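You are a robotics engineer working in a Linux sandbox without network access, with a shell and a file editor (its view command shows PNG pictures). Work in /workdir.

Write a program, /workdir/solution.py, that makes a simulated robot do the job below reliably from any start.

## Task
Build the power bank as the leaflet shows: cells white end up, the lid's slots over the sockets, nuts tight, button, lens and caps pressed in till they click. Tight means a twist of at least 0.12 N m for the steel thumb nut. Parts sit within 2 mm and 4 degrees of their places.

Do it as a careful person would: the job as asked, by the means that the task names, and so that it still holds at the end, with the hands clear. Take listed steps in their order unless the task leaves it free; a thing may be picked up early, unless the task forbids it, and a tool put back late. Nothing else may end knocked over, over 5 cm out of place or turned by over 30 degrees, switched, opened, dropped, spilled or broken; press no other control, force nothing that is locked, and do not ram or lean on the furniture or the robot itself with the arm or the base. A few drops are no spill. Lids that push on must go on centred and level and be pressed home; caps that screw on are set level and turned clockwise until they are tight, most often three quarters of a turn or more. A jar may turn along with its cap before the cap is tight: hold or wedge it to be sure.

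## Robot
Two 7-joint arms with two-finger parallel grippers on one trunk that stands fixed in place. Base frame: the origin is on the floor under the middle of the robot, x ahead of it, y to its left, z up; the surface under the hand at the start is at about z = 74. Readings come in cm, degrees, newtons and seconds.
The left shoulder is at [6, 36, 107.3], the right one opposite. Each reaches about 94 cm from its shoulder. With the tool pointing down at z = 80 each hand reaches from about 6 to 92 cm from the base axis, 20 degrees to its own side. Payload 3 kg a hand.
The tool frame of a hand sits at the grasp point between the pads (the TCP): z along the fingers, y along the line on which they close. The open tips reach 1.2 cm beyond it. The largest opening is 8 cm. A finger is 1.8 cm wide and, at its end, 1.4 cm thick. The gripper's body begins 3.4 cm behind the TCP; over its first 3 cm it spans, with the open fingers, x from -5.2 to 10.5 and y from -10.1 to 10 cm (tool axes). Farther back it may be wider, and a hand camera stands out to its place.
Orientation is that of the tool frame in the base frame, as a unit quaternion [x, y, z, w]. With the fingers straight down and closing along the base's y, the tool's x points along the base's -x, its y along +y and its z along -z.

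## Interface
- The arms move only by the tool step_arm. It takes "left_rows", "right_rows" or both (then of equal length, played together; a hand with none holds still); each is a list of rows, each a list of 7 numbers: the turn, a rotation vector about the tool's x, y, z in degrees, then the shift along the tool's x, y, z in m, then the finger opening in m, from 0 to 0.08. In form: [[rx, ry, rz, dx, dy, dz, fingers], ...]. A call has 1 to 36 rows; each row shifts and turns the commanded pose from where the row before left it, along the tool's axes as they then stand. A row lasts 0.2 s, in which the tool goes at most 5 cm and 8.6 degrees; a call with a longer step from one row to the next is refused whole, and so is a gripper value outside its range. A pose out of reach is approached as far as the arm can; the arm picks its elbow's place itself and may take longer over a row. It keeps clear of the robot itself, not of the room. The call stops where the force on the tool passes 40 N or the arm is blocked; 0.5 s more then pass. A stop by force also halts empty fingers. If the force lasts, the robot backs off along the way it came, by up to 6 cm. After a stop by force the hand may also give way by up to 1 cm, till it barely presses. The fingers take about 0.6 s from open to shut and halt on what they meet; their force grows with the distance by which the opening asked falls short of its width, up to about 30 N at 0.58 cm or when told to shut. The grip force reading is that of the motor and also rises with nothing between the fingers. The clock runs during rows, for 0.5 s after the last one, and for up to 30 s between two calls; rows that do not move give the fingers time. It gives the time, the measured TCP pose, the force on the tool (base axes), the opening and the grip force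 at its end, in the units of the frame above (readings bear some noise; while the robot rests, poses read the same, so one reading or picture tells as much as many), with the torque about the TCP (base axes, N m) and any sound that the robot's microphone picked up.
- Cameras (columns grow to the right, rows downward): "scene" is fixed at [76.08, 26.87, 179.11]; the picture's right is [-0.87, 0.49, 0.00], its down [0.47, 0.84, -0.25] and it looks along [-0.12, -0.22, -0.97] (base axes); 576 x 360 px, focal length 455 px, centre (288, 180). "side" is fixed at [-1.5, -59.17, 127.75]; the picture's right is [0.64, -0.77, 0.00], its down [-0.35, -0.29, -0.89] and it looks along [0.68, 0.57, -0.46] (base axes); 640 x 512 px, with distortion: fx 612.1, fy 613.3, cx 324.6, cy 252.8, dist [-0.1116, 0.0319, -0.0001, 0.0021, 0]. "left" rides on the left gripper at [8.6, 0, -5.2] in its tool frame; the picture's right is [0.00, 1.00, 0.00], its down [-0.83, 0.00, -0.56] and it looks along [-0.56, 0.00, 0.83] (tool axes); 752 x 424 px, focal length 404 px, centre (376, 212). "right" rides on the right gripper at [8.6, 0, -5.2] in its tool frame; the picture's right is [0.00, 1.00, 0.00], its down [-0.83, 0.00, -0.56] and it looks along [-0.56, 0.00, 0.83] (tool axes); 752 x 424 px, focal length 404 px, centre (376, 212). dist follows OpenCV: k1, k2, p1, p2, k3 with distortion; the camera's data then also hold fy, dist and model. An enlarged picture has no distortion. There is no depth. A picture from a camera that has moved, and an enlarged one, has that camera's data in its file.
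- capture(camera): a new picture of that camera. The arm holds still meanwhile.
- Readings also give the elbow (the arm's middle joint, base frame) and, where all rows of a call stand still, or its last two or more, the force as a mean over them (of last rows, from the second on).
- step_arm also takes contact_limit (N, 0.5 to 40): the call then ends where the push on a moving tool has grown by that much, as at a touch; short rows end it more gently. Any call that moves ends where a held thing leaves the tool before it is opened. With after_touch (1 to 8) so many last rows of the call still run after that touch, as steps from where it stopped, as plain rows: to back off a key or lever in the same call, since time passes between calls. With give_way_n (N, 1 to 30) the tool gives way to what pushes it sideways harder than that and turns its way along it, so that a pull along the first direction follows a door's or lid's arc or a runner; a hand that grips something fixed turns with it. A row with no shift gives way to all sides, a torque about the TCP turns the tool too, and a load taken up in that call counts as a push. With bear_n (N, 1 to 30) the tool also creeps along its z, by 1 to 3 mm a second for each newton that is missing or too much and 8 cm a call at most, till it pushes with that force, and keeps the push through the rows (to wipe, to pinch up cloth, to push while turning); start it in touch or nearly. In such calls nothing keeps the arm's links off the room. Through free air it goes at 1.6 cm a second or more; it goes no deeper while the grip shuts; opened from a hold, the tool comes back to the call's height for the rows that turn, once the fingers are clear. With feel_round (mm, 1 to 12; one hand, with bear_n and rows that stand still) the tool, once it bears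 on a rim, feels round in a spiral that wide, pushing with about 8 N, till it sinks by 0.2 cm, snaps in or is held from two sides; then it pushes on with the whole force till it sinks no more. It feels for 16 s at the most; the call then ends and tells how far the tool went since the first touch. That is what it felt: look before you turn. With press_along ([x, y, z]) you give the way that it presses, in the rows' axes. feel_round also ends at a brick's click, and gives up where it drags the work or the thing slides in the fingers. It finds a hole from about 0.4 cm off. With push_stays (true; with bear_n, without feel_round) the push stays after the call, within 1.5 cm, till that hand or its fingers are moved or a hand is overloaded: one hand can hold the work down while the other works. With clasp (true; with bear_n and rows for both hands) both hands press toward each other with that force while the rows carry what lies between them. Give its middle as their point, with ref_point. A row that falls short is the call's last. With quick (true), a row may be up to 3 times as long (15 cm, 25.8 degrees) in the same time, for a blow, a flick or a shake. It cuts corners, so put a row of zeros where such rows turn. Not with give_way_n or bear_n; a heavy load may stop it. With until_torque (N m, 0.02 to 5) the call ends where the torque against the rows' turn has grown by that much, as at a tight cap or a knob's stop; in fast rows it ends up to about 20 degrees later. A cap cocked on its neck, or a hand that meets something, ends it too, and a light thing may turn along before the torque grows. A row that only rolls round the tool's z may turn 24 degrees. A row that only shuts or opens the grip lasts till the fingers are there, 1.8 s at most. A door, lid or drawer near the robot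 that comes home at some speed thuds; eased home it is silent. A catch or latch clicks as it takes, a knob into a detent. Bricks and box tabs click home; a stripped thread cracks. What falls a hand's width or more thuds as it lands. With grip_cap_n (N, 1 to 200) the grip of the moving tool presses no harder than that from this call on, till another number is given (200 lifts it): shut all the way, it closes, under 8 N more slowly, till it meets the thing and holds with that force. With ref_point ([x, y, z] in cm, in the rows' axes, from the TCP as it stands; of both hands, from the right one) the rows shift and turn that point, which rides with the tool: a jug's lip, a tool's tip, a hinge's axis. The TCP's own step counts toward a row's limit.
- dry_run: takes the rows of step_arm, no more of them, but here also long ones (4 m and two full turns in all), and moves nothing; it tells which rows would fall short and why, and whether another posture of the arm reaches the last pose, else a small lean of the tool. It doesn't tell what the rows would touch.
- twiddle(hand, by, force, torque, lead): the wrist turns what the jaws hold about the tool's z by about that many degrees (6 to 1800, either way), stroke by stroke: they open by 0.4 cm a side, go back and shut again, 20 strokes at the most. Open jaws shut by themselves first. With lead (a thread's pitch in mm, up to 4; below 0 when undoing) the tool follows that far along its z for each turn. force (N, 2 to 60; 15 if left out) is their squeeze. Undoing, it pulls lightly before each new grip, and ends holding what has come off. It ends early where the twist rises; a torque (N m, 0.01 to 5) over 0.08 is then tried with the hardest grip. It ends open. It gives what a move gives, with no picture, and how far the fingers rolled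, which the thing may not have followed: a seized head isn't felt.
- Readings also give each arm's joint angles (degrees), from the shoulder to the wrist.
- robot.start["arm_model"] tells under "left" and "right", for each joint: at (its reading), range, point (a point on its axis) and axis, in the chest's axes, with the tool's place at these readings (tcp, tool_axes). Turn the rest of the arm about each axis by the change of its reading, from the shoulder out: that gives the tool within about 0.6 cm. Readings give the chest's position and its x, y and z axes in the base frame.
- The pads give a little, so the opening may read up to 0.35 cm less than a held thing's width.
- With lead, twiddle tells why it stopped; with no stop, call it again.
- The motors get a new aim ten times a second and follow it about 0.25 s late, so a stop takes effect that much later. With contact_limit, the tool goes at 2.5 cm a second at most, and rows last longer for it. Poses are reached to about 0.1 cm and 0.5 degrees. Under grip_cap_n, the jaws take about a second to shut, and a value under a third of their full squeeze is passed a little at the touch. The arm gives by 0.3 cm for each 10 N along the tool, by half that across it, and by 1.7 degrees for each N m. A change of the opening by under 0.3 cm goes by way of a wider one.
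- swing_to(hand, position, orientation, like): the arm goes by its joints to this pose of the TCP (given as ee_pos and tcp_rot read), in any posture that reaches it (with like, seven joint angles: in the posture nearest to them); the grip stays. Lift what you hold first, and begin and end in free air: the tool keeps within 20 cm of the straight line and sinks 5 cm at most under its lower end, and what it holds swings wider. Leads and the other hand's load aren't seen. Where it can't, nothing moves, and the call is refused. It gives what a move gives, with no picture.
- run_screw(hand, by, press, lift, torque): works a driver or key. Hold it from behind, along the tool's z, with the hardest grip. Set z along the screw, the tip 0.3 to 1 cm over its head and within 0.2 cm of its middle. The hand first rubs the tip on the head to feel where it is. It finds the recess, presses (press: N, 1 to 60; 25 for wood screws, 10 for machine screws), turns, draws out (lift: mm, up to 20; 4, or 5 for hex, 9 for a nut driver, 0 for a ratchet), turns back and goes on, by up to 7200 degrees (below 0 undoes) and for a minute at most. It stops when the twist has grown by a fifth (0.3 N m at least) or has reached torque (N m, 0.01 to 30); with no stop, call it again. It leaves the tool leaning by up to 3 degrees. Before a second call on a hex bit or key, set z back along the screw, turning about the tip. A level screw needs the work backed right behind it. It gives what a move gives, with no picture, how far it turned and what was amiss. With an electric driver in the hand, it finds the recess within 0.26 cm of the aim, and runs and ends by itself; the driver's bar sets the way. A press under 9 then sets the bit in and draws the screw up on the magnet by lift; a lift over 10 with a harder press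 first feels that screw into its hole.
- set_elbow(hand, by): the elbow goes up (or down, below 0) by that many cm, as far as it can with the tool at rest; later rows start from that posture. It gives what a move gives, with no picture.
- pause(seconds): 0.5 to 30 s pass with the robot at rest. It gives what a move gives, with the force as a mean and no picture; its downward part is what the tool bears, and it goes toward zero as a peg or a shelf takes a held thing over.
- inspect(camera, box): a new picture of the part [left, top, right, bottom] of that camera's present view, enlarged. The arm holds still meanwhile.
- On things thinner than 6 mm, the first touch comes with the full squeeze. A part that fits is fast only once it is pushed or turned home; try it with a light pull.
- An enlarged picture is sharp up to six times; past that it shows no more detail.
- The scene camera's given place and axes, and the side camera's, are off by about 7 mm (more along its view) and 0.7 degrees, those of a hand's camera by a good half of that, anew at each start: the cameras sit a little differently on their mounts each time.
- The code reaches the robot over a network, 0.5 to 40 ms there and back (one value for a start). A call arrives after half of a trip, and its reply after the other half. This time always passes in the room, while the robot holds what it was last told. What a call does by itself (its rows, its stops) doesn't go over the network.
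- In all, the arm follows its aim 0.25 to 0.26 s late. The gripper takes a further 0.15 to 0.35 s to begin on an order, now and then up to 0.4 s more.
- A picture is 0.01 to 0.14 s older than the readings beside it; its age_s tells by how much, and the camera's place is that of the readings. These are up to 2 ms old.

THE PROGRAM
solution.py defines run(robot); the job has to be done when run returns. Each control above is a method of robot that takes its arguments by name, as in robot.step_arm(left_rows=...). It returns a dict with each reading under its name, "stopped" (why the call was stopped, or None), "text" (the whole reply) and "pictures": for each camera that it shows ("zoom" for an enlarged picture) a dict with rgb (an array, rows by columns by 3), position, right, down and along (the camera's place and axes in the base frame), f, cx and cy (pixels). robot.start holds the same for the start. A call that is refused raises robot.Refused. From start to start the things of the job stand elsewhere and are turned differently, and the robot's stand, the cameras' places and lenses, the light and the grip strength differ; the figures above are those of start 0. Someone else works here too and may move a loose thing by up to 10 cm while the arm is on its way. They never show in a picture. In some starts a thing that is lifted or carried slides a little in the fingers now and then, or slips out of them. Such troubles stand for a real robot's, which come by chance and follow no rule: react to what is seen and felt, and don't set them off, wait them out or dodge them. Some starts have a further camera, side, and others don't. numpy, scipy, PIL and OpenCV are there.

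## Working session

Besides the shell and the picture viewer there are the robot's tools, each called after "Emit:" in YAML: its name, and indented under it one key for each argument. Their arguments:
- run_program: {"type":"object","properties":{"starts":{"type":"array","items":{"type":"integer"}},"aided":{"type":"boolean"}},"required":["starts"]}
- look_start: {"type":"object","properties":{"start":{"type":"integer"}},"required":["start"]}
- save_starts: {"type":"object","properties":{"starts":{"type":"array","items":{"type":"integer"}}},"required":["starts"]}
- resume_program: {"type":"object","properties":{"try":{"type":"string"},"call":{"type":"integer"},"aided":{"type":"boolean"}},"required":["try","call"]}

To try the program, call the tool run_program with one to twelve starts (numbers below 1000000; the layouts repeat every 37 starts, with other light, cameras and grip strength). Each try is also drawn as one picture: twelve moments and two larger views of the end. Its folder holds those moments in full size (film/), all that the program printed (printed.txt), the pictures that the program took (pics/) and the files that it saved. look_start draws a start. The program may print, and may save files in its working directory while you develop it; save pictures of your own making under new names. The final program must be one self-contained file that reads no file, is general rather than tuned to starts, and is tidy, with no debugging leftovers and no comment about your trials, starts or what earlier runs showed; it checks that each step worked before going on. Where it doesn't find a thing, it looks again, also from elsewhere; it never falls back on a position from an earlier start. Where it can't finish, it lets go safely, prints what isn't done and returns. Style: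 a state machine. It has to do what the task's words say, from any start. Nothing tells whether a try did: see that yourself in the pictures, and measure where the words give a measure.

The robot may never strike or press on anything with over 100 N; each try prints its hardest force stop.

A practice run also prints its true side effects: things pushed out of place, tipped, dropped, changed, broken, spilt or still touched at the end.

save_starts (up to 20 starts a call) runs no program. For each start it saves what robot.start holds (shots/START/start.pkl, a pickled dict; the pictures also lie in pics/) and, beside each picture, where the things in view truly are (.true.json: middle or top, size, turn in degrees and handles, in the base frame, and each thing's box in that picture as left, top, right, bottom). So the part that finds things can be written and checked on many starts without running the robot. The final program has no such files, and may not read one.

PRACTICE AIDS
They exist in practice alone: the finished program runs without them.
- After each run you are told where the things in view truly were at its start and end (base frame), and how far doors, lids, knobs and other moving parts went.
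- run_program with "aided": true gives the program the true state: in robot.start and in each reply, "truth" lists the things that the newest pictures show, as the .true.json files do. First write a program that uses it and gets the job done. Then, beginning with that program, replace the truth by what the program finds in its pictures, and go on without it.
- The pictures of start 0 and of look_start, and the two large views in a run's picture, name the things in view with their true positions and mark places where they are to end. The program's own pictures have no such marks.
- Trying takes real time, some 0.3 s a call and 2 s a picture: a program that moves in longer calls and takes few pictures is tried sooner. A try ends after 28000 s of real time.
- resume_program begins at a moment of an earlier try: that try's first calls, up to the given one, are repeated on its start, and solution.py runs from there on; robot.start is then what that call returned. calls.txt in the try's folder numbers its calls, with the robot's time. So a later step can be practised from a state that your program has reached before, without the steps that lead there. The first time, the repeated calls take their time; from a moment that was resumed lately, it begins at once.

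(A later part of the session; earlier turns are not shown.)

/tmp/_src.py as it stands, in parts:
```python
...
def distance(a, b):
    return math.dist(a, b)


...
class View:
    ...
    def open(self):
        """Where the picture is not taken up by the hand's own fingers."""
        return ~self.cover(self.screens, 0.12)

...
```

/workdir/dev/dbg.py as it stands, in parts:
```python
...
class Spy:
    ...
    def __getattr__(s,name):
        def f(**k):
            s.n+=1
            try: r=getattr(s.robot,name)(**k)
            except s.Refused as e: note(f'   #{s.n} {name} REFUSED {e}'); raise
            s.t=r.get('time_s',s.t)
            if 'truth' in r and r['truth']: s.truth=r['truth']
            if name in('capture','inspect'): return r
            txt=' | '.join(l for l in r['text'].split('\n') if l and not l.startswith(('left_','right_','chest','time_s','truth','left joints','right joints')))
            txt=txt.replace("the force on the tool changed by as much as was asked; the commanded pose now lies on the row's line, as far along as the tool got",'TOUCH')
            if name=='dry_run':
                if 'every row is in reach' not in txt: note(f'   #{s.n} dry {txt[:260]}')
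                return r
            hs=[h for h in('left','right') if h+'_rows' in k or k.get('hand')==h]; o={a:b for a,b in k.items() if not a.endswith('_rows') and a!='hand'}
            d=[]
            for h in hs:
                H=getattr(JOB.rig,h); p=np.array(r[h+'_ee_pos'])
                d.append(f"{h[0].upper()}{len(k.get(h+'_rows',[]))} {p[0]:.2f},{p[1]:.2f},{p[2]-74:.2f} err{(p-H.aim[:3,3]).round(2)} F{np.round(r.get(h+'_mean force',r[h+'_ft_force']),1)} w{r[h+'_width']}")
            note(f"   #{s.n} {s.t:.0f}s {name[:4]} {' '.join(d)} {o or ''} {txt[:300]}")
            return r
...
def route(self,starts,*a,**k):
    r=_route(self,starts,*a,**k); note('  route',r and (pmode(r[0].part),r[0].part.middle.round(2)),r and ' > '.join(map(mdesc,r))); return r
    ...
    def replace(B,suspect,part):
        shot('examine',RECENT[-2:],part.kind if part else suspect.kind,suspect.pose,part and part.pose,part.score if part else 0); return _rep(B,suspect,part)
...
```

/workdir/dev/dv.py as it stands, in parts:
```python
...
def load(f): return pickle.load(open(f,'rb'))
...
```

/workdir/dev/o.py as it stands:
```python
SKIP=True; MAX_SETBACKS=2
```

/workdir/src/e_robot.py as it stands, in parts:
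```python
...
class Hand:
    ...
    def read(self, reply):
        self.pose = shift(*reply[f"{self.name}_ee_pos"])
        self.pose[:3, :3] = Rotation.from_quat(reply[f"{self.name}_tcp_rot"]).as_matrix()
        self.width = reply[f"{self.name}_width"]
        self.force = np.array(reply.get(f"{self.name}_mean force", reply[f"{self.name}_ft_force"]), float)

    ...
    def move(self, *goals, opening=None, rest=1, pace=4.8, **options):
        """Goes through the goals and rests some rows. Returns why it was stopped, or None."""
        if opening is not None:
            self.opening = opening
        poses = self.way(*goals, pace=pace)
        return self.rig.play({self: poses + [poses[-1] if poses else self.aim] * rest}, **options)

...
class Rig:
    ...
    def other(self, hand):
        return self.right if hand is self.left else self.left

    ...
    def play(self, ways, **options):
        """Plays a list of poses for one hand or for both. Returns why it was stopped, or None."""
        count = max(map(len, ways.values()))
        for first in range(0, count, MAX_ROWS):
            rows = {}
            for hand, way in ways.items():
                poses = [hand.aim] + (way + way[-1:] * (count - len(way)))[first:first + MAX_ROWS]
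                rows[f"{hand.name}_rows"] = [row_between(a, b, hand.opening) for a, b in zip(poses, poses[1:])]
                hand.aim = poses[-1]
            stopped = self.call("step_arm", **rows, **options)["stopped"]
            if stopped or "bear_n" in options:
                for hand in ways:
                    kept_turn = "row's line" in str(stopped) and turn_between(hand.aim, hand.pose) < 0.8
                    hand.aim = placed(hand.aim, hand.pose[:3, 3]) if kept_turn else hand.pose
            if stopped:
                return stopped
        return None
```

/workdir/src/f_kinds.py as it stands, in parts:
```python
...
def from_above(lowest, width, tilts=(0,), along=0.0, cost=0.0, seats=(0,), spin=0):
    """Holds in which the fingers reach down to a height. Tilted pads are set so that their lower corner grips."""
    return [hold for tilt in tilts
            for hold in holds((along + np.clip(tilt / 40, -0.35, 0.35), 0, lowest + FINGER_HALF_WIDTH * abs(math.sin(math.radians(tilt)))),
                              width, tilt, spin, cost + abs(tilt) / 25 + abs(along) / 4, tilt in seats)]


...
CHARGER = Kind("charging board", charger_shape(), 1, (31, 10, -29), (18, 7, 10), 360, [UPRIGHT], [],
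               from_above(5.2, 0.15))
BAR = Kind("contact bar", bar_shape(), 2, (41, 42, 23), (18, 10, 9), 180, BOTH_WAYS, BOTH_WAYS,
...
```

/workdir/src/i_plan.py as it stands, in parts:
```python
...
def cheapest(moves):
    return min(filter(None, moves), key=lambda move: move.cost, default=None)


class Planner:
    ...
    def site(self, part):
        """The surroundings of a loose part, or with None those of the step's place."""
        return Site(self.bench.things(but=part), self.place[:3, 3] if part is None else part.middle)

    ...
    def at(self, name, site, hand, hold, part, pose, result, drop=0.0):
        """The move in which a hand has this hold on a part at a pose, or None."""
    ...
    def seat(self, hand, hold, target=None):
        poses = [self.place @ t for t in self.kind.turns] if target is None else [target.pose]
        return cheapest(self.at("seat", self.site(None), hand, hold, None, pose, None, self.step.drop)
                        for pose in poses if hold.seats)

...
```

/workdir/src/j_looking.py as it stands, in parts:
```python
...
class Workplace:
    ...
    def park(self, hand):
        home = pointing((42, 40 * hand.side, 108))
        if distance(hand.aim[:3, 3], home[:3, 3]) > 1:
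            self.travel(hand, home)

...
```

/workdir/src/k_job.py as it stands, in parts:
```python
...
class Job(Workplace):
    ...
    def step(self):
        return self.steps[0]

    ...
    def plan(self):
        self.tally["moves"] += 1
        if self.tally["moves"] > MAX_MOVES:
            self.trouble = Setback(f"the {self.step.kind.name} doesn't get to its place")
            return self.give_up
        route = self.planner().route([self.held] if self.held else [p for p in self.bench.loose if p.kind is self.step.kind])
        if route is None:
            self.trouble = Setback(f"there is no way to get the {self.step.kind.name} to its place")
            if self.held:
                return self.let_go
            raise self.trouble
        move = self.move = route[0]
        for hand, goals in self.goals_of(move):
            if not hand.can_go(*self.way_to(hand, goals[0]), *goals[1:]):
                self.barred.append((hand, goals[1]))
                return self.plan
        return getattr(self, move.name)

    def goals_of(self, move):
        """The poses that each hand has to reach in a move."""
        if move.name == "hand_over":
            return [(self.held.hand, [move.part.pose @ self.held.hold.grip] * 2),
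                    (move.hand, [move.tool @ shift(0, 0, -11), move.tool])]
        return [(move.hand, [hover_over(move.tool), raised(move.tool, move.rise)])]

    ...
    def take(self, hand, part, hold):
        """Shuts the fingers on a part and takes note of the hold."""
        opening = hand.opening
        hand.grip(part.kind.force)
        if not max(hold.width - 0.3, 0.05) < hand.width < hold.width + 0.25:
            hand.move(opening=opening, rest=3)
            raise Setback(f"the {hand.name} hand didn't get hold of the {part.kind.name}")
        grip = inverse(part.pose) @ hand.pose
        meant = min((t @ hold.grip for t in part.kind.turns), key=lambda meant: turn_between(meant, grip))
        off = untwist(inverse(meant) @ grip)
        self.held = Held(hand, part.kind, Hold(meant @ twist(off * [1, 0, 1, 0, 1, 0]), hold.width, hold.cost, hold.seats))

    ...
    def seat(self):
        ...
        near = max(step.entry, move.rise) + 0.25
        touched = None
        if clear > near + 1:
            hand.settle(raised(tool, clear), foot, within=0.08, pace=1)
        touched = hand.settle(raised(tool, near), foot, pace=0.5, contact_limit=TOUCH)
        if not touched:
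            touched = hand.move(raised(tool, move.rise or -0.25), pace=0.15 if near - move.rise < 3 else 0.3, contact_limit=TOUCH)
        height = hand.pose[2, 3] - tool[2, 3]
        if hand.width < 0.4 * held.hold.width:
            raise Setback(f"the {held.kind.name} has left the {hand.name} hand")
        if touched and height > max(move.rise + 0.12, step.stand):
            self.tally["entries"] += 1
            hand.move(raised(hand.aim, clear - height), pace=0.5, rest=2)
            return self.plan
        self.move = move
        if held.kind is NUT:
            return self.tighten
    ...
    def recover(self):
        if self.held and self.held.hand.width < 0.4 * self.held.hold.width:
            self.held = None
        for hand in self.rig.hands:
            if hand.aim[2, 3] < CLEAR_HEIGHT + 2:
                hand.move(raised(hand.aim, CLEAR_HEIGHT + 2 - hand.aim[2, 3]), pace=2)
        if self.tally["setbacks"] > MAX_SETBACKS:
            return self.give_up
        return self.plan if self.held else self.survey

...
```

```bash
cd /workdir; for s in 222 226 201; do echo "--- $s"; awk '/charging board\(8\)/{f=1} f' runs/037_start$s/log.txt | grep -E "grip_cap|look#|left the|route|SETB" | head -14 | cut -c1-220; done; python3 - <<'EOF'
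import pickle,glob
f=sorted(glob.glob('/workdir/shots/*/start.pkl'))[0]; d=pickle.load(open(f,'rb'))
for h in('left','right'):
    m=d['arm_model'][h]; print(h); 
    for k,v in m.items(): print(' ',k,v)
print([k for k in d])
EOF
```

```text
--- 222
  route ('+z', array([ 75.98, -12.05,  77.3 ])) pickRt3y90o1.55^0.00c1.4 > seatRt0y90o1.55^1.40c3.7
  look#264 hover charging board score 0.87 moved [0.03 0.05 0.   0.   0.06 0.11]
   #270 358s step R1 76.41,-12.01,6.63 err[ 0.04 -0.03 -0.05] F[-0.3  0.   0. ] w0.04 {'grip_cap_n': 15.0} 
!! SETBACK the right hand didn't get hold of the charging board
  route ('+z', array([ 76.09, -12.04,  77.27])) pickRt4y90o1.55^0.00c1.6 > seatRt0y90o1.55^1.40c3.7
  look#310 hover charging board score 0.90 moved [-0.03  0.13 -0.   -0.   -0.02  0.08]
   #314 412s step R1 76.52,-11.88,6.71 err[0.07 0.03 0.07] F[ 0.1 -0.1  0. ] w0.07 {'grip_cap_n': 15.0} 
  look#317 hand charging board score 0.95 moved [ 0.02 -0.12  0.17 -0.01 -0.04  0.07]
  route None None
!! SETBACK there is no way to get the charging board to its place
  look#361 examine charging board score 0.00 moved None
!! SETBACK no charging board is to be seen
--- 226
  route ('+z', array([ 76.06, -11.96,  77.35])) pickRt3y90o1.55^0.00c1.4 > seatRt0y90o1.55^1.40c3.7
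  look#384 hover charging board score 0.92 moved [-0.05 -0.02  0.    0.    0.12  0.13]
   #390 508s step R1 76.34,-12.03,6.72 err[-0.03 -0.04 -0.02] F[-0.2 -0.1  0.1] w0.04 {'grip_cap_n': 15.0} 
!! SETBACK the right hand didn't get hold of the charging board
  route ('+z', array([ 76.  , -11.99,  77.36])) pickRt3y91o1.55^0.00c1.5 > seatRt0y90o1.55^1.40c3.7
  look#430 hover charging board score 0.90 moved [ 0.02 -0.01  0.    0.01  0.   -0.09]
   #434 556s step R1 76.32,-11.97,6.70 err[-0.05  0.03 -0.04] F[ 0.1  0.1 -0. ] w0.05 {'grip_cap_n': 15.0} 
!! SETBACK the right hand didn't get hold of the charging board
  route ('+z', array([ 75.99, -11.97,  77.44])) pickRt3y91o1.55^0.00c1.2 > seatRt0y90o1.55^1.40c3.7
  look#474 hover charging board score 0.94 moved [-0.01 -0.01  0.   -0.    0.07  0.03]
   #479 609s step R1 76.29,-11.89,6.84 err[-0.04  0.06  0.01] F[-0.1  0.2  0. ] w0.08 {'grip_cap_n': 15.0} 
  look#482 hand charging board score 0.88 moved [ 0.02 -0.02  0.05  0.97 -0.13  0.03]
  route None None
!! SETBACK there is no way to get the charging board to its place
--- 201
  route ('+z', array([ 76.05, -11.91,  77.13])) pickRt4y90o1.55^0.00c1.5 > seatRt0y90o1.55^1.40c3.7
  look#342 hover charging board score 0.88 moved [-0.04  0.05  0.    0.   -0.04 -0.27]
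   #349 447s step R1 76.41,-11.89,6.54 err[ 0.04 -0.02  0.02] F[ 0.4 -0.1  0.1] w0.12 {'grip_cap_n': 15.0} 
  look#352 hand charging board score 0.81 moved [-0.01 -0.06  0.15 -0.39 -0.06  0.21]
  route None None
!! SETBACK there is no way to get the charging board to its place
  look#396 examine charging board score 0.00 moved None
  look#401 examine charging board score 0.88 moved [  2.88  -1.57   0.3   60.94 -78.74 -73.34]
  route None None
!! SETBACK there is no way to get the charging board to its place
  route None None
!! SETBACK there is no way to get the charging board to its place
left
  at [3.18, -25.73, 2.76, 146.71, 1.4, 59.0, 4.95]
  range [[-164.0, 164.0], [-99.0, 99.0], [-164.0, 164.0], [6.0, 174.0], [-164.0, 164.0], [-33.0, 179.0], [-209.0, 119.0]]
  point [[6.0, 36.0, 0.0], [6.0, 36.0, 0.0], [-7.7, 36.76, 28.47], [-0.31, 35.95, 32.04], [36.7, 32.55, 19.34], [36.7, 32.55, 19.34], [45.47, 31.79, 8.64]]
  axis [[0.0, 0.0, -1.0], [0.0555, 0.9985, 0.0], [0.4334, -0.0241, -0.9009], [0.0987, 0.9949, 0.0209], [-0.854, 0.0739, 0.515], [0.0863, 0.9963, 0.0], [-0.0001, 0.0, 1.0]]
  slides [False, False, False, False, False, False, False]
  tcp [45.47, 31.79, -1.36]
  tool_axes [[-1.0, 0.0, -0.0001], [0.0, 1.0, 0.0], [0.0001, 0.0, -1.0]]
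right
  at [15.5, -0.46, 7.88, 117.64, 0.07, 62.81, 23.35]
  range [[-164.0, 164.0], [-99.0, 99.0], [-164.0, 164.0], [6.0, 174.0], [-164.0, 164.0], [-33.0, 179.0], [-209.0, 119.0]]
  point [[6.0, -36.0, 0.0], [6.0, -36.0, 0.0], [5.76, -36.07, 31.6], [13.33, -32.79, 31.66], [48.15, -17.76, 21.46], [48.15, -17.76, 21.46], [56.23, -14.27, 10.76]]
  axis [[0.0, 0.0, 1.0], [-0.2672, 0.9637, 0.0], [-0.0077, -0.0021, 1.0], [-0.3967, 0.9179, -0.0011], [0.8167, 0.3524, -0.4569], [-0.3962, 0.9182, 0.0], [0.0001, 0.0, -1.0]]
  slides [False, False, False, False, False, False, False]
  tcp [56.23, -14.27, 0.76]
  tool_axes [[-1.0, 0.0001, -0.0001], [0.0001, 1.0, 0.0], [0.0001, 0.0, -1.0]]
['stopped', 'text', 'time_s', 'left_ee_pos', 'left_tcp_rot', 'left_ft_force', 'left_ft_torque', 'left_width', 'left_gripper_force', 'left_joint angles', 'left_elbow', 'right_ee_pos', 'right_tcp_rot', 'right_ft_force', 'right_ft_torque', 'right_width', 'right_gripper_force', 'right_joint angles', 'right_elbow', 'chest position', 'chest axes', 'pictures', 'arm_model']
```

```bash
cd /workdir; grep -B22 -A6 "met something" runs/037_start227/log.txt | cut -c1-240 | head -40; grep dry runs/037_start227/log.txt | cut -c1-230 | awk 'NR%6==1' | head -8; grep -h "look.* place" runs/037_start2{22,26,01,03}/log.txt | awk '{$1="";print}' | head -40; grep -h -c TOUCH runs/037_start*/log.txt
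```

```text
   #118 161s step R15 80.66,-9.16,14.75 err[ 0.04 -0.12 -0.06] F[-0.1 -0.2 -1. ] w1.8  
  look#119 hand cell score 0.99 moved [ 0.   -0.01  0.03 -0.21 -0.2   0.03]
   #120 162s step R3 80.73,-9.16,14.16 err[ 0.09 -0.11 -0.12] F[ 0.3  0.  -0.6] w1.8  
   #121 163s step R2 80.61,-9.08,14.24 err[-0.03 -0.03 -0.04] F[-0.5 -0.5 -0.7] w1.8  
   #122 166s step R13 80.56,-9.01,8.80 err[-0.08  0.04 -0.04] F[ 0.  -0.2 -0.6] w1.8 {'contact_limit': 4.0} 
   #123 167s step R2 80.55,-9.01,8.80 err[-0.09  0.04 -0.04] F[-1.   0.7 -0.6] w1.8 {'contact_limit': 4.0} 
   #124 168s step R2 80.61,-9.08,8.80 err[-0.03 -0.03 -0.04] F[-0.3  0.9 -0.9] w1.8 {'contact_limit': 4.0} 
   #125 171s step R12 80.60,-9.12,7.32 err[-0.04 -0.07  0.03] F[-0.1  0.6 -1.1] w1.8 {'contact_limit': 4.0} 
   #126 172s step R3 80.60,-9.12,7.32 err[-0.04 -0.07  0.03] F[ 0.1 -0.1 -0.2] w3.17  
   #127 173s step R2 80.70,-9.13,8.26 err[ 0.06 -0.08 -0.03] F[-0.4 -0.7  0.2] w3.17  
   #128 175s step R4 80.61,-9.14,11.27 err[-0.03 -0.09 -0.02] F[ 0.  -0.1  0.5] w3.17  
== #128 175s cpu32 check cell(2)
  look#129 place cell score 0.99 moved [-0.04 -0.06  0.01  0.    0.13  0.  ]
== #129 175s cpu32 choose cell(3)
== #129 175s cpu32 plan cell(3)
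  route ('+z', array([72.58, 26.42, 77.2 ])) pickLt0y-45o3.22^0.00c0.0 > put_downLt0y-90o3.22^0.00c3.0 > pickRt0y75o3.22^0.00c0.0 > seatRt0y90o3.22^0.00c1.2
== #130 175s cpu33 pick cell(3)
   #131 179s step R16 41.97,-40.21,34.00 err[-0.03 -0.21  0.  ] F[-0.7 -0.5  0.3] w3.17  
   #132 182s step L13 85.54,25.95,11.31 err[12.96 -0.47  1.11] F[-0.  -0.3 -0.5] w3.2  
  look#133 hover cell score 1.00 moved [ 0.   -0.13  0.   -0.01 -0.01  0.02]
   #134 184s step L3 85.53,25.97,11.30 err[12.95 -0.32  1.1 ] F[ 0.1 -0.   0.1] w3.2  
   #135 185s step L8 85.99,25.97,9.33 err[13.41 -0.32  2.94] F[-0.1  0.4  0.4] w3.18 {'contact_limit': 4.0} stopped in row 6 (left hand): TOUCH
!! SETBACK the left hand met something on its way down to the cell
== #135 185s cpu33 recover cell(3)
   #136 186s step L4 86.00,26.09,14.57 err[0.01 0.12 0.07] F[-0.1  0.3  0.4] w3.17  
== #136 186s cpu33 survey cell(3)
   #137 190s step L15 41.92,40.13,33.85 err[-0.08  0.13 -0.15] F[-0.9 -0.  -0.2] w3.17  
   #138 197s step L30 35.04,26.99,35.85 err[-0.07  0.13 -0.14] F[0.  0.1 0. ] w7.96 R30 34.49,-22.27,37.75 err[-0.11 -0.32  0.22] F[-0.4  0.4 -0.1] w7.99  
   #149 199s step L7 52.94,24.99,35.82 err[-0.17  0.13 -0.17] F[ 1.  -0.3  0. ] w7.96 R7 52.45,-22.25,37.70 err[-0.15 -0.3   0.17] F[ 0.8  0.1 -0. ] w7.99  
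   #191 dry right hand would fall short: row 4, 5, 6 (row 4: the arm would meet the other arm; short by 11.3 cm and 20.0 degrees; no clear posture reaches the last pose from here)
   #197 dry right hand would fall short: row 3, 4, 5 (row 3: the arm would meet the other arm; short by 16.5 cm and 5.0 degrees; no clear posture reaches the last pose from here)
 place cell score 0.98 moved [ 0.05 0.04 -0.01 0.23 0.08 -0. ]
 place cell score 1.00 moved [ 0.01 0.06 -0.03 0.07 0.24 -0. ]
 place cell score 1.00 moved [-0.07 0.03 0.01 0.24 0. 0. ]
 place cell score 0.99 moved [-0.05 0.02 -0.02 -0.17 0.06 -0. ]
 place cell score 1.00 moved [-0.12 -0.08 0.04 -0.08 0.28 -0. ]
 place cell score 1.00 moved [-0.04 0.04 0.03 0.14 0.43 -0. ]
 place cell score 0.97 moved [ 0.02 0.01 -0.01 0.01 0.03 -0. ]
 place cell score 0.97 moved [-0.01 0.01 0.01 0.29 0.18 -0. ]
 place cell score 0.96 moved [0.01 0.08 0.02 0.31 0.18 0. ]
 place cell score 0.94 moved [-0. 0.03 -0.02 0.25 -0.24 -0. ]
 place cell score 1.00 moved [-0.03 0.01 0. 0.23 0.18 0. ]
 place cell score 1.00 moved [ 0.03 0.01 -0.03 -0.05 0.36 0. ]
 place cell score 0.99 moved [-0.05 -0. 0.01 -0.03 0.45 0. ]
 place cell score 0.96 moved [-0.05 -0.06 0. 0.03 0.42 0. ]
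 place cell score 0.98 moved [-0.03 -0.08 -0.01 -0.21 0.13 -0. ]
 place cell score 1.00 moved [0. 0.02 0. 0.21 0.15 0. ]
 place cell score 1.00 moved [-0.01 0.05 -0.02 0.06 0.4 -0. ]
 place cell score 0.99 moved [-0. -0.01 -0.03 0.3 -0.08 0. ]
 place cell score 0.96 moved [-0.08 0.02 -0.01 0.15 -0.07 0. ]
 place cell score 0.97 moved [-0.03 -0.02 -0.02 0.14 -0.08 0. ]
 place cell score 0.97 moved [-0.08 -0.06 0.06 0.13 0.45 -0. ]
 place cell score 0.99 moved [-0.07 0. 0.02 0.03 0.41 -0. ]
 place cell score 0.95 moved [ 0. -0. 0.02 0.16 0.04 -0. ]
 place cell score 0.98 moved [-0.05 -0. 0. 0.09 0.18 -0. ]
 place cell score 0.95 moved [ 0.11 -0.04 0.04 0.01 -0.43 0. ]
 place cell score 0.98 moved [ 0.1 -0.05 -0.02 0.23 -0.1 0. ]
 place cell score 0.99 moved [ 0.01 0.03 0.04 0.14 0.22 -0. ]
 place cell score 0.99 moved [ 0.02 0.04 -0.05 -0.29 0.12 -0. ]
 place cell score 0.99 moved [-0.1 0.06 0.03 0.01 0.34 -0. ]
 place cell score 0.99 moved [ 0. 0.03 -0.02 0.04 0.32 -0. ]
 place cell score 0.90 moved [ 0.02 0.01 -0.03 -0.16 0.12 -0. ]
 place cell score 0.98 moved [ 0. 0.03 -0.01 0.02 0.17 -0. ]
8
5
1
3
14
13
```

```bash
cd /workdir; python3 - <<'EOF'
import re
p='dev/dbg.py'; s=open(p).read()
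s=s.replace("""w{r[h+'_width']}")""","""w{r[h+'_width']} q{','.join(str(round(a)) for a in r[h+'_joint angles'])}")""")
open(p,'w').write(s)
p='src/f_kinds.py'; s=open(p).read()
s=s.replace("from_above(5.2, 0.15))","from_above(5.28, 0.15))")
open(p,'w').write(s)
p='src/i_plan.py'; s=open(p).read()
s=s.replace("""        return cheapest(self.at("seat", self.site(None), hand, hold, None, pose, None, self.step.drop)
                        for pose in poses if hold.seats)""","""        drop = self.step.drop + (0 if hold in self.kind.holds else 0.25)     # a hold as measured gets some leeway
        return cheapest(self.at("seat", self.site(None), hand, hold, None, pose, None, drop) for pose in poses if hold.seats)""")
open(p,'w').write(s)
p='src/k_job.py'; s=open(p).read()
s=s.replace("""        move = self.move = route[0]
        for hand, goals in self.goals_of(move):""","""        move = self.move = route[0]
        self.park(move.hand if move.name == "hand_over" else self.rig.other(move.hand))
        for hand, goals in self.goals_of(move)[:1]:""")
s=s.replace("max(hold.width - 0.3, 0.05) < hand.width","hold.width - 0.3 < hand.width")
s=s.replace("hand.width < 0.4 * held.hold.width","hand.width < 0.5 * held.hold.width - 0.07").replace("self.held.hand.width < 0.4 * self.held.hold.width","self.held.hand.width < 0.5 * self.held.hold.width - 0.07")
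open(p,'w').write(s)
p='src/j_looking.py'; s=open(p).read()
s=s.replace("hand.width < 0.4 * held.hold.width","hand.width < 0.5 * held.hold.width - 0.07")
open(p,'w').write(s)
p='src/e_robot.py'; s=open(p).read()
s=s.replace("""            if stopped or "bear_n" in options:""","""            if not stopped and "bear_n" not in options and any(distance(h.aim[:3, 3], h.pose[:3, 3]) > 2 for h in ways):
                stopped = "the arm fell short"
            if stopped or "bear_n" in options:""")
open(p,'w').write(s)
EOF
dev/mk dev/dbg.py dev/o.py
```

```text
2326 solution.py
```

Emit:
run_program:
  starts: [204,227,222,226,206,208,209]
  aided: true

```text
start 204: the program ran to its end; ended at 317 s after 238 calls; force stops 0; side effects: none; picture: runs/038_start204/film.png
truly, at the start (base frame, cm): lithium cell middle [57.1, 29.0, 77.2], turned 167.0 degrees; lithium cell middle [65.5, 21.7, 77.6], turned -43.0 degrees; lithium cell middle [54.6, 8.5, 77.2], turned 101.0 degrees; lithium cell middle [52.7, 1.7, 77.2], turned 116.0 degrees; lithium cell middle [77.7, 36.0, 77.2], turned 50.0 degrees; lithium cell middle [77.2, 29.2, 77.2], turned 19.0 degrees; lithium cell middle [70.3, 17.3, 77.6], turned -168.0 degrees; lithium cell middle [70.3, 12.9, 77.6], turned -121.0 degrees; upright charging board middle [78.1, -20.3, 77.4], turned -98.0 degrees; contact bar middle [57.3, -31.9, 75.8], turned 117.0 degrees; contact bar middle [59.2, -14.6, 75.8], turned -106.0 degrees; socket board middle [69.5, -19.0, 76.7], turned -98.0 degrees; aluminium sleeve middle [48.4, 28.3, 77.9], turned -84.0 degrees; power bank lid middle [74.4, -33.9, 76.5], turned -98.0 degrees; steel thumb nut middle [61.1, -6.1, 74.6], turned -87.0 degrees; steel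 thumb nut middle [70.1, -25.9, 76.0], turned 162.0 degrees
truly, at the end (base frame, cm): lithium cell middle [57.1, 29.0, 77.2], turned 167.0 degrees; lithium cell middle [65.5, 21.7, 77.6], turned -43.0 degrees; lithium cell middle [40.9, 4.1, 77.2], turned 87.0 degrees; lithium cell middle [52.7, 1.7, 77.2], turned 116.0 degrees; lithium cell middle [46.9, -9.8, 77.2], turned 8.0 degrees; lithium cell middle [77.2, 29.2, 77.2], turned 19.0 degrees; lithium cell middle [70.3, 17.3, 77.6], turned -168.0 degrees; lithium cell middle [70.3, 12.9, 77.6], turned -121.0 degrees; upright charging board middle [78.1, -20.3, 77.4], turned -98.0 degrees; contact bar middle [57.3, -31.9, 75.8], turned 117.0 degrees; contact bar middle [59.2, -14.6, 75.8], turned -106.0 degrees; socket board middle [69.5, -19.0, 76.7], turned -98.0 degrees; aluminium sleeve middle [48.4, 28.3, 77.9], turned -84.0 degrees; power bank lid middle [74.4, -33.9, 76.5], turned -98.0 degrees; steel thumb nut middle [61.1, -6.1, 74.6], turned -87.0 degrees; steel thumb nut middle [70.1, -25.9, 76.0], turned 162.0 degrees
Stopped because there is no way to get the cell to its place. Not put in: 8 x cell, 1 x charging board, 2 x contact bar, 1 x socket board, 1 x sleeve, 1 x lid, 2 x nut, 1 x button, 1 x lens, 2 x cap.
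317s calls 238 cpu 67 MB 438; #167 there is no way to get the cell to its place; #201 there is no way to get the cell to its place; #236 there is no way to get the cell to its place

start 227: the program ran to its end; ended at 710 s after 526 calls; force stops 0; side effects: none; picture: runs/038_start227/film.png
truly, at the start (base frame, cm): lithium cell middle [72.6, 26.4, 77.2], turned 162.0 degrees; lithium cell middle [70.5, 11.8, 77.6], turned -41.0 degrees; lithium cell middle [70.7, 7.4, 77.6], turned 6.0 degrees; lithium cell middle [64.3, -1.9, 77.2], turned 29.0 degrees; lithium cell middle [68.6, 26.3, 77.2], turned 166.0 degrees; lithium cell middle [75.3, 11.9, 77.6], turned 147.0 degrees; lithium cell middle [82.6, 10.5, 77.2], turned -42.0 degrees; lithium cell middle [87.2, 8.8, 77.2], turned 125.0 degrees; upright charging board middle [86.2, -27.0, 77.4], turned -90.0 degrees; contact bar middle [50.1, -32.3, 74.4], turned -109.0 degrees; contact bar middle [87.9, -56.0, 74.4], turned -39.0 degrees; socket board middle [77.5, -27.0, 76.7], turned -90.0 degrees; aluminium sleeve middle [85.4, 23.0, 77.9], turned -148.0 degrees; power bank lid middle [84.5, -41.0, 76.5], turned -90.0 degrees; steel thumb nut middle [79.0, -36.4, 76.0], turned 63.0 degrees; steel thumb nut middle [57.2, -37.5, 74.6], turned -6.0 degrees
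truly, at the end (base frame, cm): lithium cell middle [80.7, -11.1, 78.3], turned 132.0 degrees; lithium cell middle [80.7, -9.0, 78.3], turned 1.0 degrees; lithium cell middle [80.6, -13.2, 78.3], turned -26.0 degrees; lithium cell middle [80.7, -6.9, 78.3], turned -60.0 degrees; lithium cell middle [77.4, -9.0, 78.3], turned 130.0 degrees; lithium cell middle [77.4, -6.9, 78.3], turned 115.0 degrees; lithium cell middle [77.4, -13.1, 78.3], turned -162.0 degrees; lithium cell middle [86.8, 12.5, 74.9], turned -174.0 degrees; upright charging board middle [86.2, -27.0, 77.4], turned -90.0 degrees; contact bar middle [50.1, -32.3, 74.4], turned -109.0 degrees; contact bar middle [87.9, -56.0, 74.4], turned -39.0 degrees; socket board middle [77.5, -27.0, 76.7], turned -90.0 degrees; aluminium sleeve middle [85.4, 23.0, 77.9], turned -148.0 degrees; power bank lid middle [84.5, -41.0, 76.5], turned -90.0 degrees; steel thumb nut middle [79.0, -36.4, 76.0], turned 63.0 degrees; steel thumb nut middle [57.2, -37.5, 74.6], turned -6.0 degrees
Stopped because there is no way to get the cell to its place. Not put in: 1 x cell, 1 x charging board, 2 x contact bar, 1 x socket board, 1 x sleeve, 1 x lid, 2 x nut, 1 x button, 1 x lens, 2 x cap.
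710s calls 526 cpu 104 MB 409; #235 the right hand was stopped on its way: stopped in row 10 (right hand): the held thing left the tool; the commanded pose is now the measured one; #349 the cell didn't come along: stopped in row 4 (left hand): the held thing left the tool; the commanded pose is now the measured one; #454 there is no way to get the cell to its place; #489 there is no way to get the cell to its place; #524 there is no way to get the cell to its place

start 222: the program ran to its end; ended at 493 s after 383 calls; force stops 0; side effects: none; picture: runs/038_start222/film.png
truly, at the start (base frame, cm): lithium cell middle [56.5, 39.7, 77.2], turned 61.0 degrees; lithium cell middle [51.1, 18.5, 77.6], turned -53.0 degrees; lithium cell middle [50.4, 14.1, 77.6], turned -6.0 degrees; lithium cell middle [49.6, 9.8, 77.6], turned 41.0 degrees; lithium cell middle [69.9, 34.7, 77.2], turned 99.0 degrees; lithium cell middle [69.1, 23.9, 77.2], turned -17.0 degrees; lithium cell middle [55.1, 13.3, 77.6], turned -178.0 degrees; lithium cell middle [58.2, 2.9, 77.2], turned -129.0 degrees; upright charging board middle [76.2, -12.0, 77.4], turned -90.0 degrees; contact bar middle [60.7, -37.9, 74.4], turned 8.0 degrees; contact bar middle [81.7, -18.2, 74.4], turned 103.0 degrees; socket board middle [67.5, -12.0, 76.7], turned -90.0 degrees; aluminium sleeve middle [77.5, 24.6, 77.9], turned -53.0 degrees; power bank lid middle [74.5, -26.0, 76.5], turned -90.0 degrees; steel thumb nut middle [62.9, 18.7, 74.6], turned 131.0 degrees; steel thumb nut middle [39.2, -23.1, 74.6], turned -148.0 degrees
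truly, at the end (base frame, cm): lithium cell middle [70.7, 6.1, 78.3], turned 16.0 degrees; lithium cell middle [67.4, 6.0, 78.3], turned -73.0 degrees; lithium cell middle [67.4, 1.9, 78.3], turned 49.0 degrees; lithium cell middle [67.4, 4.0, 78.3], turned 23.0 degrees; lithium cell middle [70.7, 8.1, 78.3], turned 99.0 degrees; lithium cell middle [70.7, 4.0, 78.3], turned -77.0 degrees; lithium cell middle [67.4, 8.2, 78.3], turned -107.0 degrees; lithium cell middle [70.7, 1.9, 78.3], turned -54.0 degrees; upright charging board middle [43.9, -1.9, 74.3], turned -91.0 degrees; contact bar middle [60.7, -37.9, 74.4], turned 8.0 degrees; contact bar middle [81.7, -18.2, 74.4], turned 103.0 degrees; socket board middle [67.5, -12.0, 76.7], turned -90.0 degrees; aluminium sleeve middle [77.5, 24.6, 77.9], turned -53.0 degrees; power bank lid middle [74.5, -26.0, 76.5], turned -90.0 degrees; steel thumb nut middle [62.9, 18.7, 74.6], turned 131.0 degrees; steel thumb nut middle [39.2, -23.1, 74.6], turned -148.0 degrees
Stopped because there is no way to get the charging board to its place. Not put in: 1 x charging board, 2 x contact bar, 1 x socket board, 1 x sleeve, 1 x lid, 2 x nut, 1 x button, 1 x lens, 2 x cap.
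493s calls 383 cpu 63 MB 372; #308 there is no way to get the charging board to its place; #347 there is no way to get the charging board to its place; #381 there is no way to get the charging board to its place

start 226: the program ran to its end; ended at 1438 s after 847 calls; force stops 0; side effects: none; picture: runs/038_start226/film.png
truly, at the start (base frame, cm): lithium cell middle [71.1, 38.1, 77.2], turned 86.0 degrees; lithium cell middle [65.6, 28.2, 77.6], turned -51.0 degrees; lithium cell middle [65.0, 23.8, 77.6], turned -4.0 degrees; lithium cell middle [64.4, 19.5, 77.6], turned 43.0 degrees; lithium cell middle [80.1, 29.1, 77.2], turned 6.0 degrees; lithium cell middle [70.4, 27.5, 77.6], turned 137.0 degrees; lithium cell middle [69.8, 23.2, 77.6], turned -176.0 degrees; lithium cell middle [80.5, 7.6, 77.2], turned 56.0 degrees; upright charging board middle [76.2, -12.0, 77.4], turned -90.0 degrees; contact bar middle [61.4, 1.0, 74.4], turned 95.0 degrees; contact bar middle [63.4, -24.7, 75.8], turned 37.0 degrees; socket board middle [67.5, -12.0, 76.7], turned -90.0 degrees; aluminium sleeve middle [52.6, 12.7, 77.9], turned -148.0 degrees; power bank lid middle [74.5, -26.0, 76.5], turned -90.0 degrees; steel thumb nut middle [43.7, -14.3, 74.6], turned -123.0 degrees; steel thumb nut middle [36.2, -18.1, 74.6], turned 180.0 degrees
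truly, at the end (base frame, cm): lithium cell middle [70.7, 8.2, 78.3], turned 71.0 degrees; lithium cell middle [70.6, 3.9, 78.3], turned -89.0 degrees; lithium cell middle [67.3, 1.9, 78.3], turned 33.0 degrees; lithium cell middle [67.4, 6.1, 78.3], turned 35.0 degrees; lithium cell middle [70.6, 1.8, 78.3], turned 51.0 degrees; lithium cell middle [70.6, 6.1, 78.3], turned 100.0 degrees; lithium cell middle [67.4, 8.2, 78.3], turned -108.0 degrees; lithium cell middle [67.3, 4.0, 78.3], turned -62.0 degrees; upright charging board middle [69.0, 5.0, 78.1], turned -90.0 degrees; contact bar middle [67.3, 5.0, 81.4], turned 89.0 degrees; contact bar middle [70.6, 5.0, 81.4], turned 89.0 degrees; socket board middle [69.0, 5.0, 82.4], turned -91.0 degrees; aluminium sleeve middle [69.0, 5.0, 79.0], turned -91.0 degrees; power bank lid middle [69.0, 5.0, 83.2], turned -91.0 degrees; steel thumb nut middle [69.1, 8.8, 84.2], turned -156.0 degrees; steel thumb nut middle [69.0, 1.2, 84.2], turned 88.0 degrees
Stopped because the cap doesn't get to its place. Not put in: 2 x cap.
1438s calls 847 cpu 78 MB 360; #447 the left hand was stopped on its way: stopped in row 19 (left hand): the held thing left the tool; the commanded pose is now the measured one; #612 there is no way to get the lens to its place; #845 the cap doesn't get to its place

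start 206: the program ran to its end; ended at 504 s after 370 calls; force stops 0; side effects: none; picture: runs/038_start206/film.png
truly, at the start (base frame, cm): lithium cell middle [82.5, 27.6, 77.2], turned 16.0 degrees; lithium cell middle [55.0, 10.8, 77.2], turned -149.0 degrees; lithium cell middle [71.9, 10.2, 77.6], turned 17.0 degrees; lithium cell middle [64.1, 3.9, 77.2], turned -100.0 degrees; lithium cell middle [89.8, 8.0, 77.2], turned -69.0 degrees; lithium cell middle [75.6, 15.6, 77.6], turned 158.0 degrees; lithium cell middle [76.6, 11.3, 77.6], turned -155.0 degrees; lithium cell middle [90.7, -11.9, 77.2], turned 59.0 degrees; upright charging board middle [86.2, -27.0, 77.4], turned -90.0 degrees; contact bar middle [57.4, -31.0, 74.4], turned -162.0 degrees; contact bar middle [53.3, -13.9, 74.4], turned -7.0 degrees; socket board middle [77.5, -27.0, 76.7], turned -90.0 degrees; aluminium sleeve middle [64.7, -13.9, 77.9], turned 84.0 degrees; power bank lid middle [84.5, -41.0, 76.5], turned -90.0 degrees; steel thumb nut middle [84.5, -32.4, 76.0], turned 176.0 degrees; steel thumb nut middle [81.3, -53.7, 74.6], turned 165.0 degrees
truly, at the end (base frame, cm): lithium cell middle [77.4, -6.9, 78.3], turned 61.0 degrees; lithium cell middle [80.7, -6.8, 78.3], turned 106.0 degrees; lithium cell middle [80.7, -9.0, 78.3], turned 64.0 degrees; lithium cell middle [80.7, -13.2, 78.3], turned -145.0 degrees; lithium cell middle [77.4, -9.0, 78.3], turned -144.0 degrees; lithium cell middle [80.7, -11.1, 78.3], turned 145.0 degrees; lithium cell middle [77.4, -13.2, 78.3], turned 147.0 degrees; lithium cell middle [77.4, -11.0, 78.3], turned -59.0 degrees; upright charging board middle [86.2, -27.0, 77.4], turned -90.0 degrees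; contact bar middle [57.4, -31.0, 74.4], turned -162.0 degrees; contact bar middle [53.3, -13.9, 74.4], turned -7.0 degrees; socket board middle [77.5, -27.0, 76.7], turned -90.0 degrees; aluminium sleeve middle [64.7, -13.9, 77.9], turned 84.0 degrees; power bank lid middle [84.5, -41.0, 76.5], turned -90.0 degrees; steel thumb nut middle [84.5, -32.4, 76.0], turned 176.0 degrees; steel thumb nut middle [81.3, -53.7, 74.6], turned 165.0 degrees
Stopped because there is no way to get the charging board to its place. Not put in: 1 x charging board, 2 x contact bar, 1 x socket board, 1 x sleeve, 1 x lid, 2 x nut, 1 x button, 1 x lens, 2 x cap.
504s calls 370 cpu 59 MB 371; #298 there is no way to get the charging board to its place; #333 there is no way to get the charging board to its place; #368 there is no way to get the charging board to its place

start 208: the program ran to its end; ended at 392 s after 319 calls; force stops 0; side effects: none; picture: runs/038_start208/film.png
truly, at the start (base frame, cm): lithium cell middle [50.2, 13.9, 77.2], turned 84.0 degrees; lithium cell middle [60.4, 14.9, 77.6], turned -35.0 degrees; lithium cell middle [61.0, 10.5, 77.6], turned 12.0 degrees; lithium cell middle [62.8, 2.9, 77.2], turned 171.0 degrees; lithium cell middle [79.4, 7.8, 77.2], turned -19.0 degrees; lithium cell middle [65.2, 15.5, 77.6], turned 153.0 degrees; lithium cell middle [65.8, 11.2, 77.6], turned -160.0 degrees; lithium cell middle [62.1, -2.3, 77.2], turned -146.0 degrees; upright charging board middle [76.2, -32.0, 77.4], turned -90.0 degrees; contact bar middle [51.4, -19.7, 74.4], turned -119.0 degrees; contact bar middle [61.6, -57.6, 74.4], turned -172.0 degrees; socket board middle [67.5, -32.0, 76.7], turned -90.0 degrees; aluminium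 sleeve middle [41.1, -5.3, 77.9], turned 47.0 degrees; power bank lid middle [74.5, -46.0, 76.5], turned -90.0 degrees; steel thumb nut middle [72.0, -22.1, 74.9], turned 91.0 degrees; steel thumb nut middle [82.6, -34.3, 74.6], turned 51.0 degrees
truly, at the end (base frame, cm): lithium cell middle [50.2, 13.9, 77.2], turned 84.0 degrees; lithium cell middle [60.4, 14.9, 77.6], turned -35.0 degrees; lithium cell middle [61.0, 10.5, 77.6], turned 12.0 degrees; lithium cell middle [62.8, 2.9, 77.2], turned 171.0 degrees; lithium cell middle [79.4, 7.8, 77.2], turned -19.0 degrees; lithium cell middle [65.2, 15.5, 77.6], turned 153.0 degrees; lithium cell middle [65.8, 11.2, 77.6], turned -160.0 degrees; lithium cell middle [55.6, -6.3, 74.9], turned 168.0 degrees; upright charging board middle [76.2, -32.0, 77.4], turned -90.0 degrees; contact bar middle [51.4, -19.7, 74.4], turned -119.0 degrees; contact bar middle [61.6, -57.6, 74.4], turned -172.0 degrees; socket board middle [67.5, -32.0, 76.7], turned -90.0 degrees; aluminium sleeve middle [41.1, -5.3, 77.9], turned 47.0 degrees; power bank lid middle [74.5, -46.0, 76.5], turned -90.0 degrees; steel thumb nut middle [72.0, -22.1, 74.9], turned 91.0 degrees; steel thumb nut middle [82.6, -34.3, 74.6], turned 51.0 degrees
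Stopped because the cell doesn't get to its place. Not put in: 8 x cell, 1 x charging board, 2 x contact bar, 1 x socket board, 1 x sleeve, 1 x lid, 2 x nut, 1 x button, 1 x lens, 2 x cap.
392s calls 319 cpu 43 MB 360; #317 the cell doesn't get to its place

start 209: the program ran to its end; ended at 184 s after 168 calls; force stops 0; side effects: none; picture: runs/038_start209/film.png
truly, at the start (base frame, cm): lithium cell middle [59.5, 22.0, 77.2], turned -22.0 degrees; lithium cell middle [48.3, 7.2, 77.2], turned 151.0 degrees; lithium cell middle [65.6, 10.8, 77.6], turned 4.0 degrees; lithium cell middle [59.0, 7.6, 77.2], turned -170.0 degrees; lithium cell middle [69.3, 25.5, 77.2], turned -122.0 degrees; lithium cell middle [70.4, 15.2, 77.6], turned 145.0 degrees; lithium cell middle [75.3, 7.1, 77.2], turned 32.0 degrees; lithium cell middle [88.2, -10.9, 77.2], turned 160.0 degrees; upright charging board middle [81.2, -27.0, 77.4], turned -90.0 degrees; contact bar middle [92.1, -39.7, 74.4], turned 148.0 degrees; contact bar middle [49.4, -38.0, 74.4], turned -169.0 degrees; socket board middle [72.5, -27.0, 76.7], turned -90.0 degrees; aluminium sleeve middle [83.8, 9.9, 77.9], turned 156.0 degrees; power bank lid middle [79.5, -41.0, 76.5], turned -90.0 degrees; steel thumb nut middle [65.4, -32.6, 76.0], turned -141.0 degrees; steel thumb nut middle [49.3, -27.0, 74.6], turned 112.0 degrees
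truly, at the end (base frame, cm): lithium cell middle [59.5, 22.0, 77.2], turned -22.0 degrees; lithium cell middle [75.6, -6.8, 78.3], turned -164.0 degrees; lithium cell middle [65.6, 10.8, 77.6], turned 4.0 degrees; lithium cell middle [59.0, 7.6, 77.2], turned -170.0 degrees; lithium cell middle [69.3, 25.5, 77.2], turned -122.0 degrees; lithium cell middle [70.4, 15.2, 77.6], turned 145.0 degrees; lithium cell middle [75.3, 7.1, 77.2], turned 32.0 degrees; lithium cell middle [88.2, -10.9, 77.2], turned 160.0 degrees; upright charging board middle [81.2, -27.0, 77.4], turned -90.0 degrees; contact bar middle [92.1, -39.7, 74.4], turned 148.0 degrees; contact bar middle [49.4, -38.0, 74.4], turned -169.0 degrees; socket board middle [72.5, -27.0, 76.7], turned -90.0 degrees; aluminium sleeve middle [83.8, 9.9, 77.9], turned 156.0 degrees; power bank lid middle [79.5, -41.0, 76.5], turned -90.0 degrees; steel thumb nut middle [65.4, -32.6, 76.0], turned -141.0 degrees; steel thumb nut middle [49.3, -27.0, 74.6], turned 112.0 degrees
Stopped because the cell doesn't get to its place. Not put in: 7 x cell, 1 x charging board, 2 x contact bar, 1 x socket board, 1 x sleeve, 1 x lid, 2 x nut, 1 x button, 1 x lens, 2 x cap.
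184s calls 168 cpu 46 MB 430; #57 the cameras don't agree on the base
```

```bash
cd /workdir; grep -E "^   #|^==" runs/038_start204/log.txt | head -48 | sed -E 's/err\[[^]]*\]//g; s/F\[[^]]*\]//g' | cut -c1-200
```

```text
== #0 0s cpu0 survey cell(0)
   #1 7s step L32 42.58,19.10,36.88   w8.0 q32,-42,-5,161,-34,34,-128 R32 42.70,-28.85,36.69   w8.0 q27,-52,-16,167,-37,34,-142  
   #12 9s step L7 60.70,16.85,36.75   w8.0 q32,-8,-13,133,-31,25,-136 R7 60.64,-29.08,36.63   w8.0 q35,-15,-29,140,-29,21,-151  
   #23 11s step L7 78.68,17.01,36.87   w8.0 q26,21,-12,98,-10,29,-157 R7 78.54,-28.25,36.88   w8.0 q33,18,-29,104,10,26,-179  
== #33 11s cpu1 calibrate cell(0)
   #34 21s step R31 42.04,-39.96,33.90   w8.0 q16,-36,-20,149,-13,65,5  
   #35 23s step L7 72.42,4.42,21.11   w4.0 q36,32,-10,98,-14,30,-136  
   #37 26s step L16 73.38,5.69,20.10   w4.0 q37,43,-17,76,13,63,-72  
   #39 30s step L14 66.30,10.17,20.95   w4.0 q54,30,-35,101,21,55,10  
   #41 31s step L6 56.86,-0.75,19.60   w4.0 q81,24,-44,122,7,24,36  
   #43 34s step L11 68.51,-5.62,19.98   w4.0 q57,51,-36,70,30,68,65  
   #46 38s step L16 41.93,40.31,34.04   w4.0 q47,-50,-46,148,-34,75,23  
   #47 44s step R27 72.35,-5.87,21.37   w3.97 q37,31,-12,101,-12,29,-138  
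   #49 48s step R16 73.37,-7.28,20.15   w3.97 q36,42,-18,78,14,62,-74  
   #51 51s step R14 66.30,-11.82,20.97   w3.97 q55,30,-38,102,22,55,8  
   #53 53s step R6 56.97,-0.87,19.30   w3.97 q83,24,-47,124,10,22,32  
   #55 56s step R11 68.81,3.86,20.12   w3.97 q57,49,-37,73,30,68,64  
== #57 56s cpu5 take_stock cell(0)
== #57 56s cpu35 choose cell(0)
== #57 56s cpu35 plan cell(0)
   #58 90s step R16 41.92,-39.88,33.91   w3.97 q48,-50,-46,148,-35,75,24  
== #59 90s cpu35 pick cell(0)
   #60 93s step L13 77.40,36.27,10.19   w3.19 q143,-60,-129,83,-50,62,-21  
   #62 94s step L3 77.48,36.21,10.23   w3.19 q143,-60,-129,82,-50,62,-21  
   #63 95s step L2 77.77,35.98,10.14   w3.19 q144,-61,-129,82,-50,62,-21  
   #64 97s step L8 77.99,35.78,6.48   w3.19 q145,-64,-131,80,-52,60,-20 {'contact_limit': 4.0} 
   #65 98s step L5 78.00,35.85,5.98   w3.19 q145,-65,-131,80,-52,60,-20 {'contact_limit': 4.0} 
   #66 100s step L3 77.78,35.92,5.87   w3.19 q145,-65,-131,80,-53,59,-20 {'contact_limit': 4.0} 
   #67 101s step L1 77.78,35.91,5.89   w1.77 q145,-65,-131,80,-53,59,-20 {'grip_cap_n': 15.0} 
   #68 102s step L3 77.75,35.94,7.47   w1.77 q144,-63,-130,81,-52,60,-20  
   #69 103s step L4 77.80,35.85,10.08   w1.77 q143,-61,-128,81,-51,62,-21  
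== #70 103s cpu35 plan cell(0)
   #71 dry left hand would fall short: row 3, 4, 5 (row 3: joint 1 at its end (1 is at the shoulder); short by 4.1 cm and 0.0 degrees; another posture of the arm reaches the last pose)
== #71 103s cpu35 plan cell(0)
   #72 dry left hand would fall short: row 3, 4, 5 (row 3: joint 1 at its end (1 is at the shoulder); short by 4.0 cm and 4.0 degrees; another posture of the arm reaches the last pose)
== #72 103s cpu36 plan cell(0)
   #73 dry left hand would fall short: row 7, 8, 9 (row 7: joint 1 at its end (1 is at the shoulder); short by 4.0 cm and 18.0 degrees; another posture of the arm reaches the last pose)
== #73 103s cpu36 plan cell(0)
   #74 dry left hand would fall short: row 4, 5, 6 (row 4: joint 1 at its end (1 is at the shoulder); short by 3.6 cm and 7.0 degrees; another posture of the arm reaches the last pose)
== #74 103s cpu36 plan cell(0)
== #75 103s cpu36 put_down cell(0)
   #76 110s step L26 46.89,-9.03,14.89   w1.77 q164,-65,-102,109,-69,72,-4  
   #78 114s step L17 46.83,-9.04,6.43   w1.77 q164,-80,-104,108,-84,74,0 {'contact_limit': 4.0} 
   #79 116s step L10 46.78,-9.06,5.91   w1.77 q164,-82,-103,108,-86,75,0 {'contact_limit': 2.5} stopped in row 9 (left hand): TOUCH
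   #80 118s step L3 46.78,-9.05,5.91   w3.24 q164,-82,-103,108,-86,75,0  
   #81 119s step L2 46.81,-9.06,6.95   w3.24 q164,-81,-102,108,-85,75,0  
   #82 120s step L4 46.78,-9.06,9.82   w3.24 q163,-79,-100,108,-82,77,0  
== #82 120s cpu36 choose cell(0)
```

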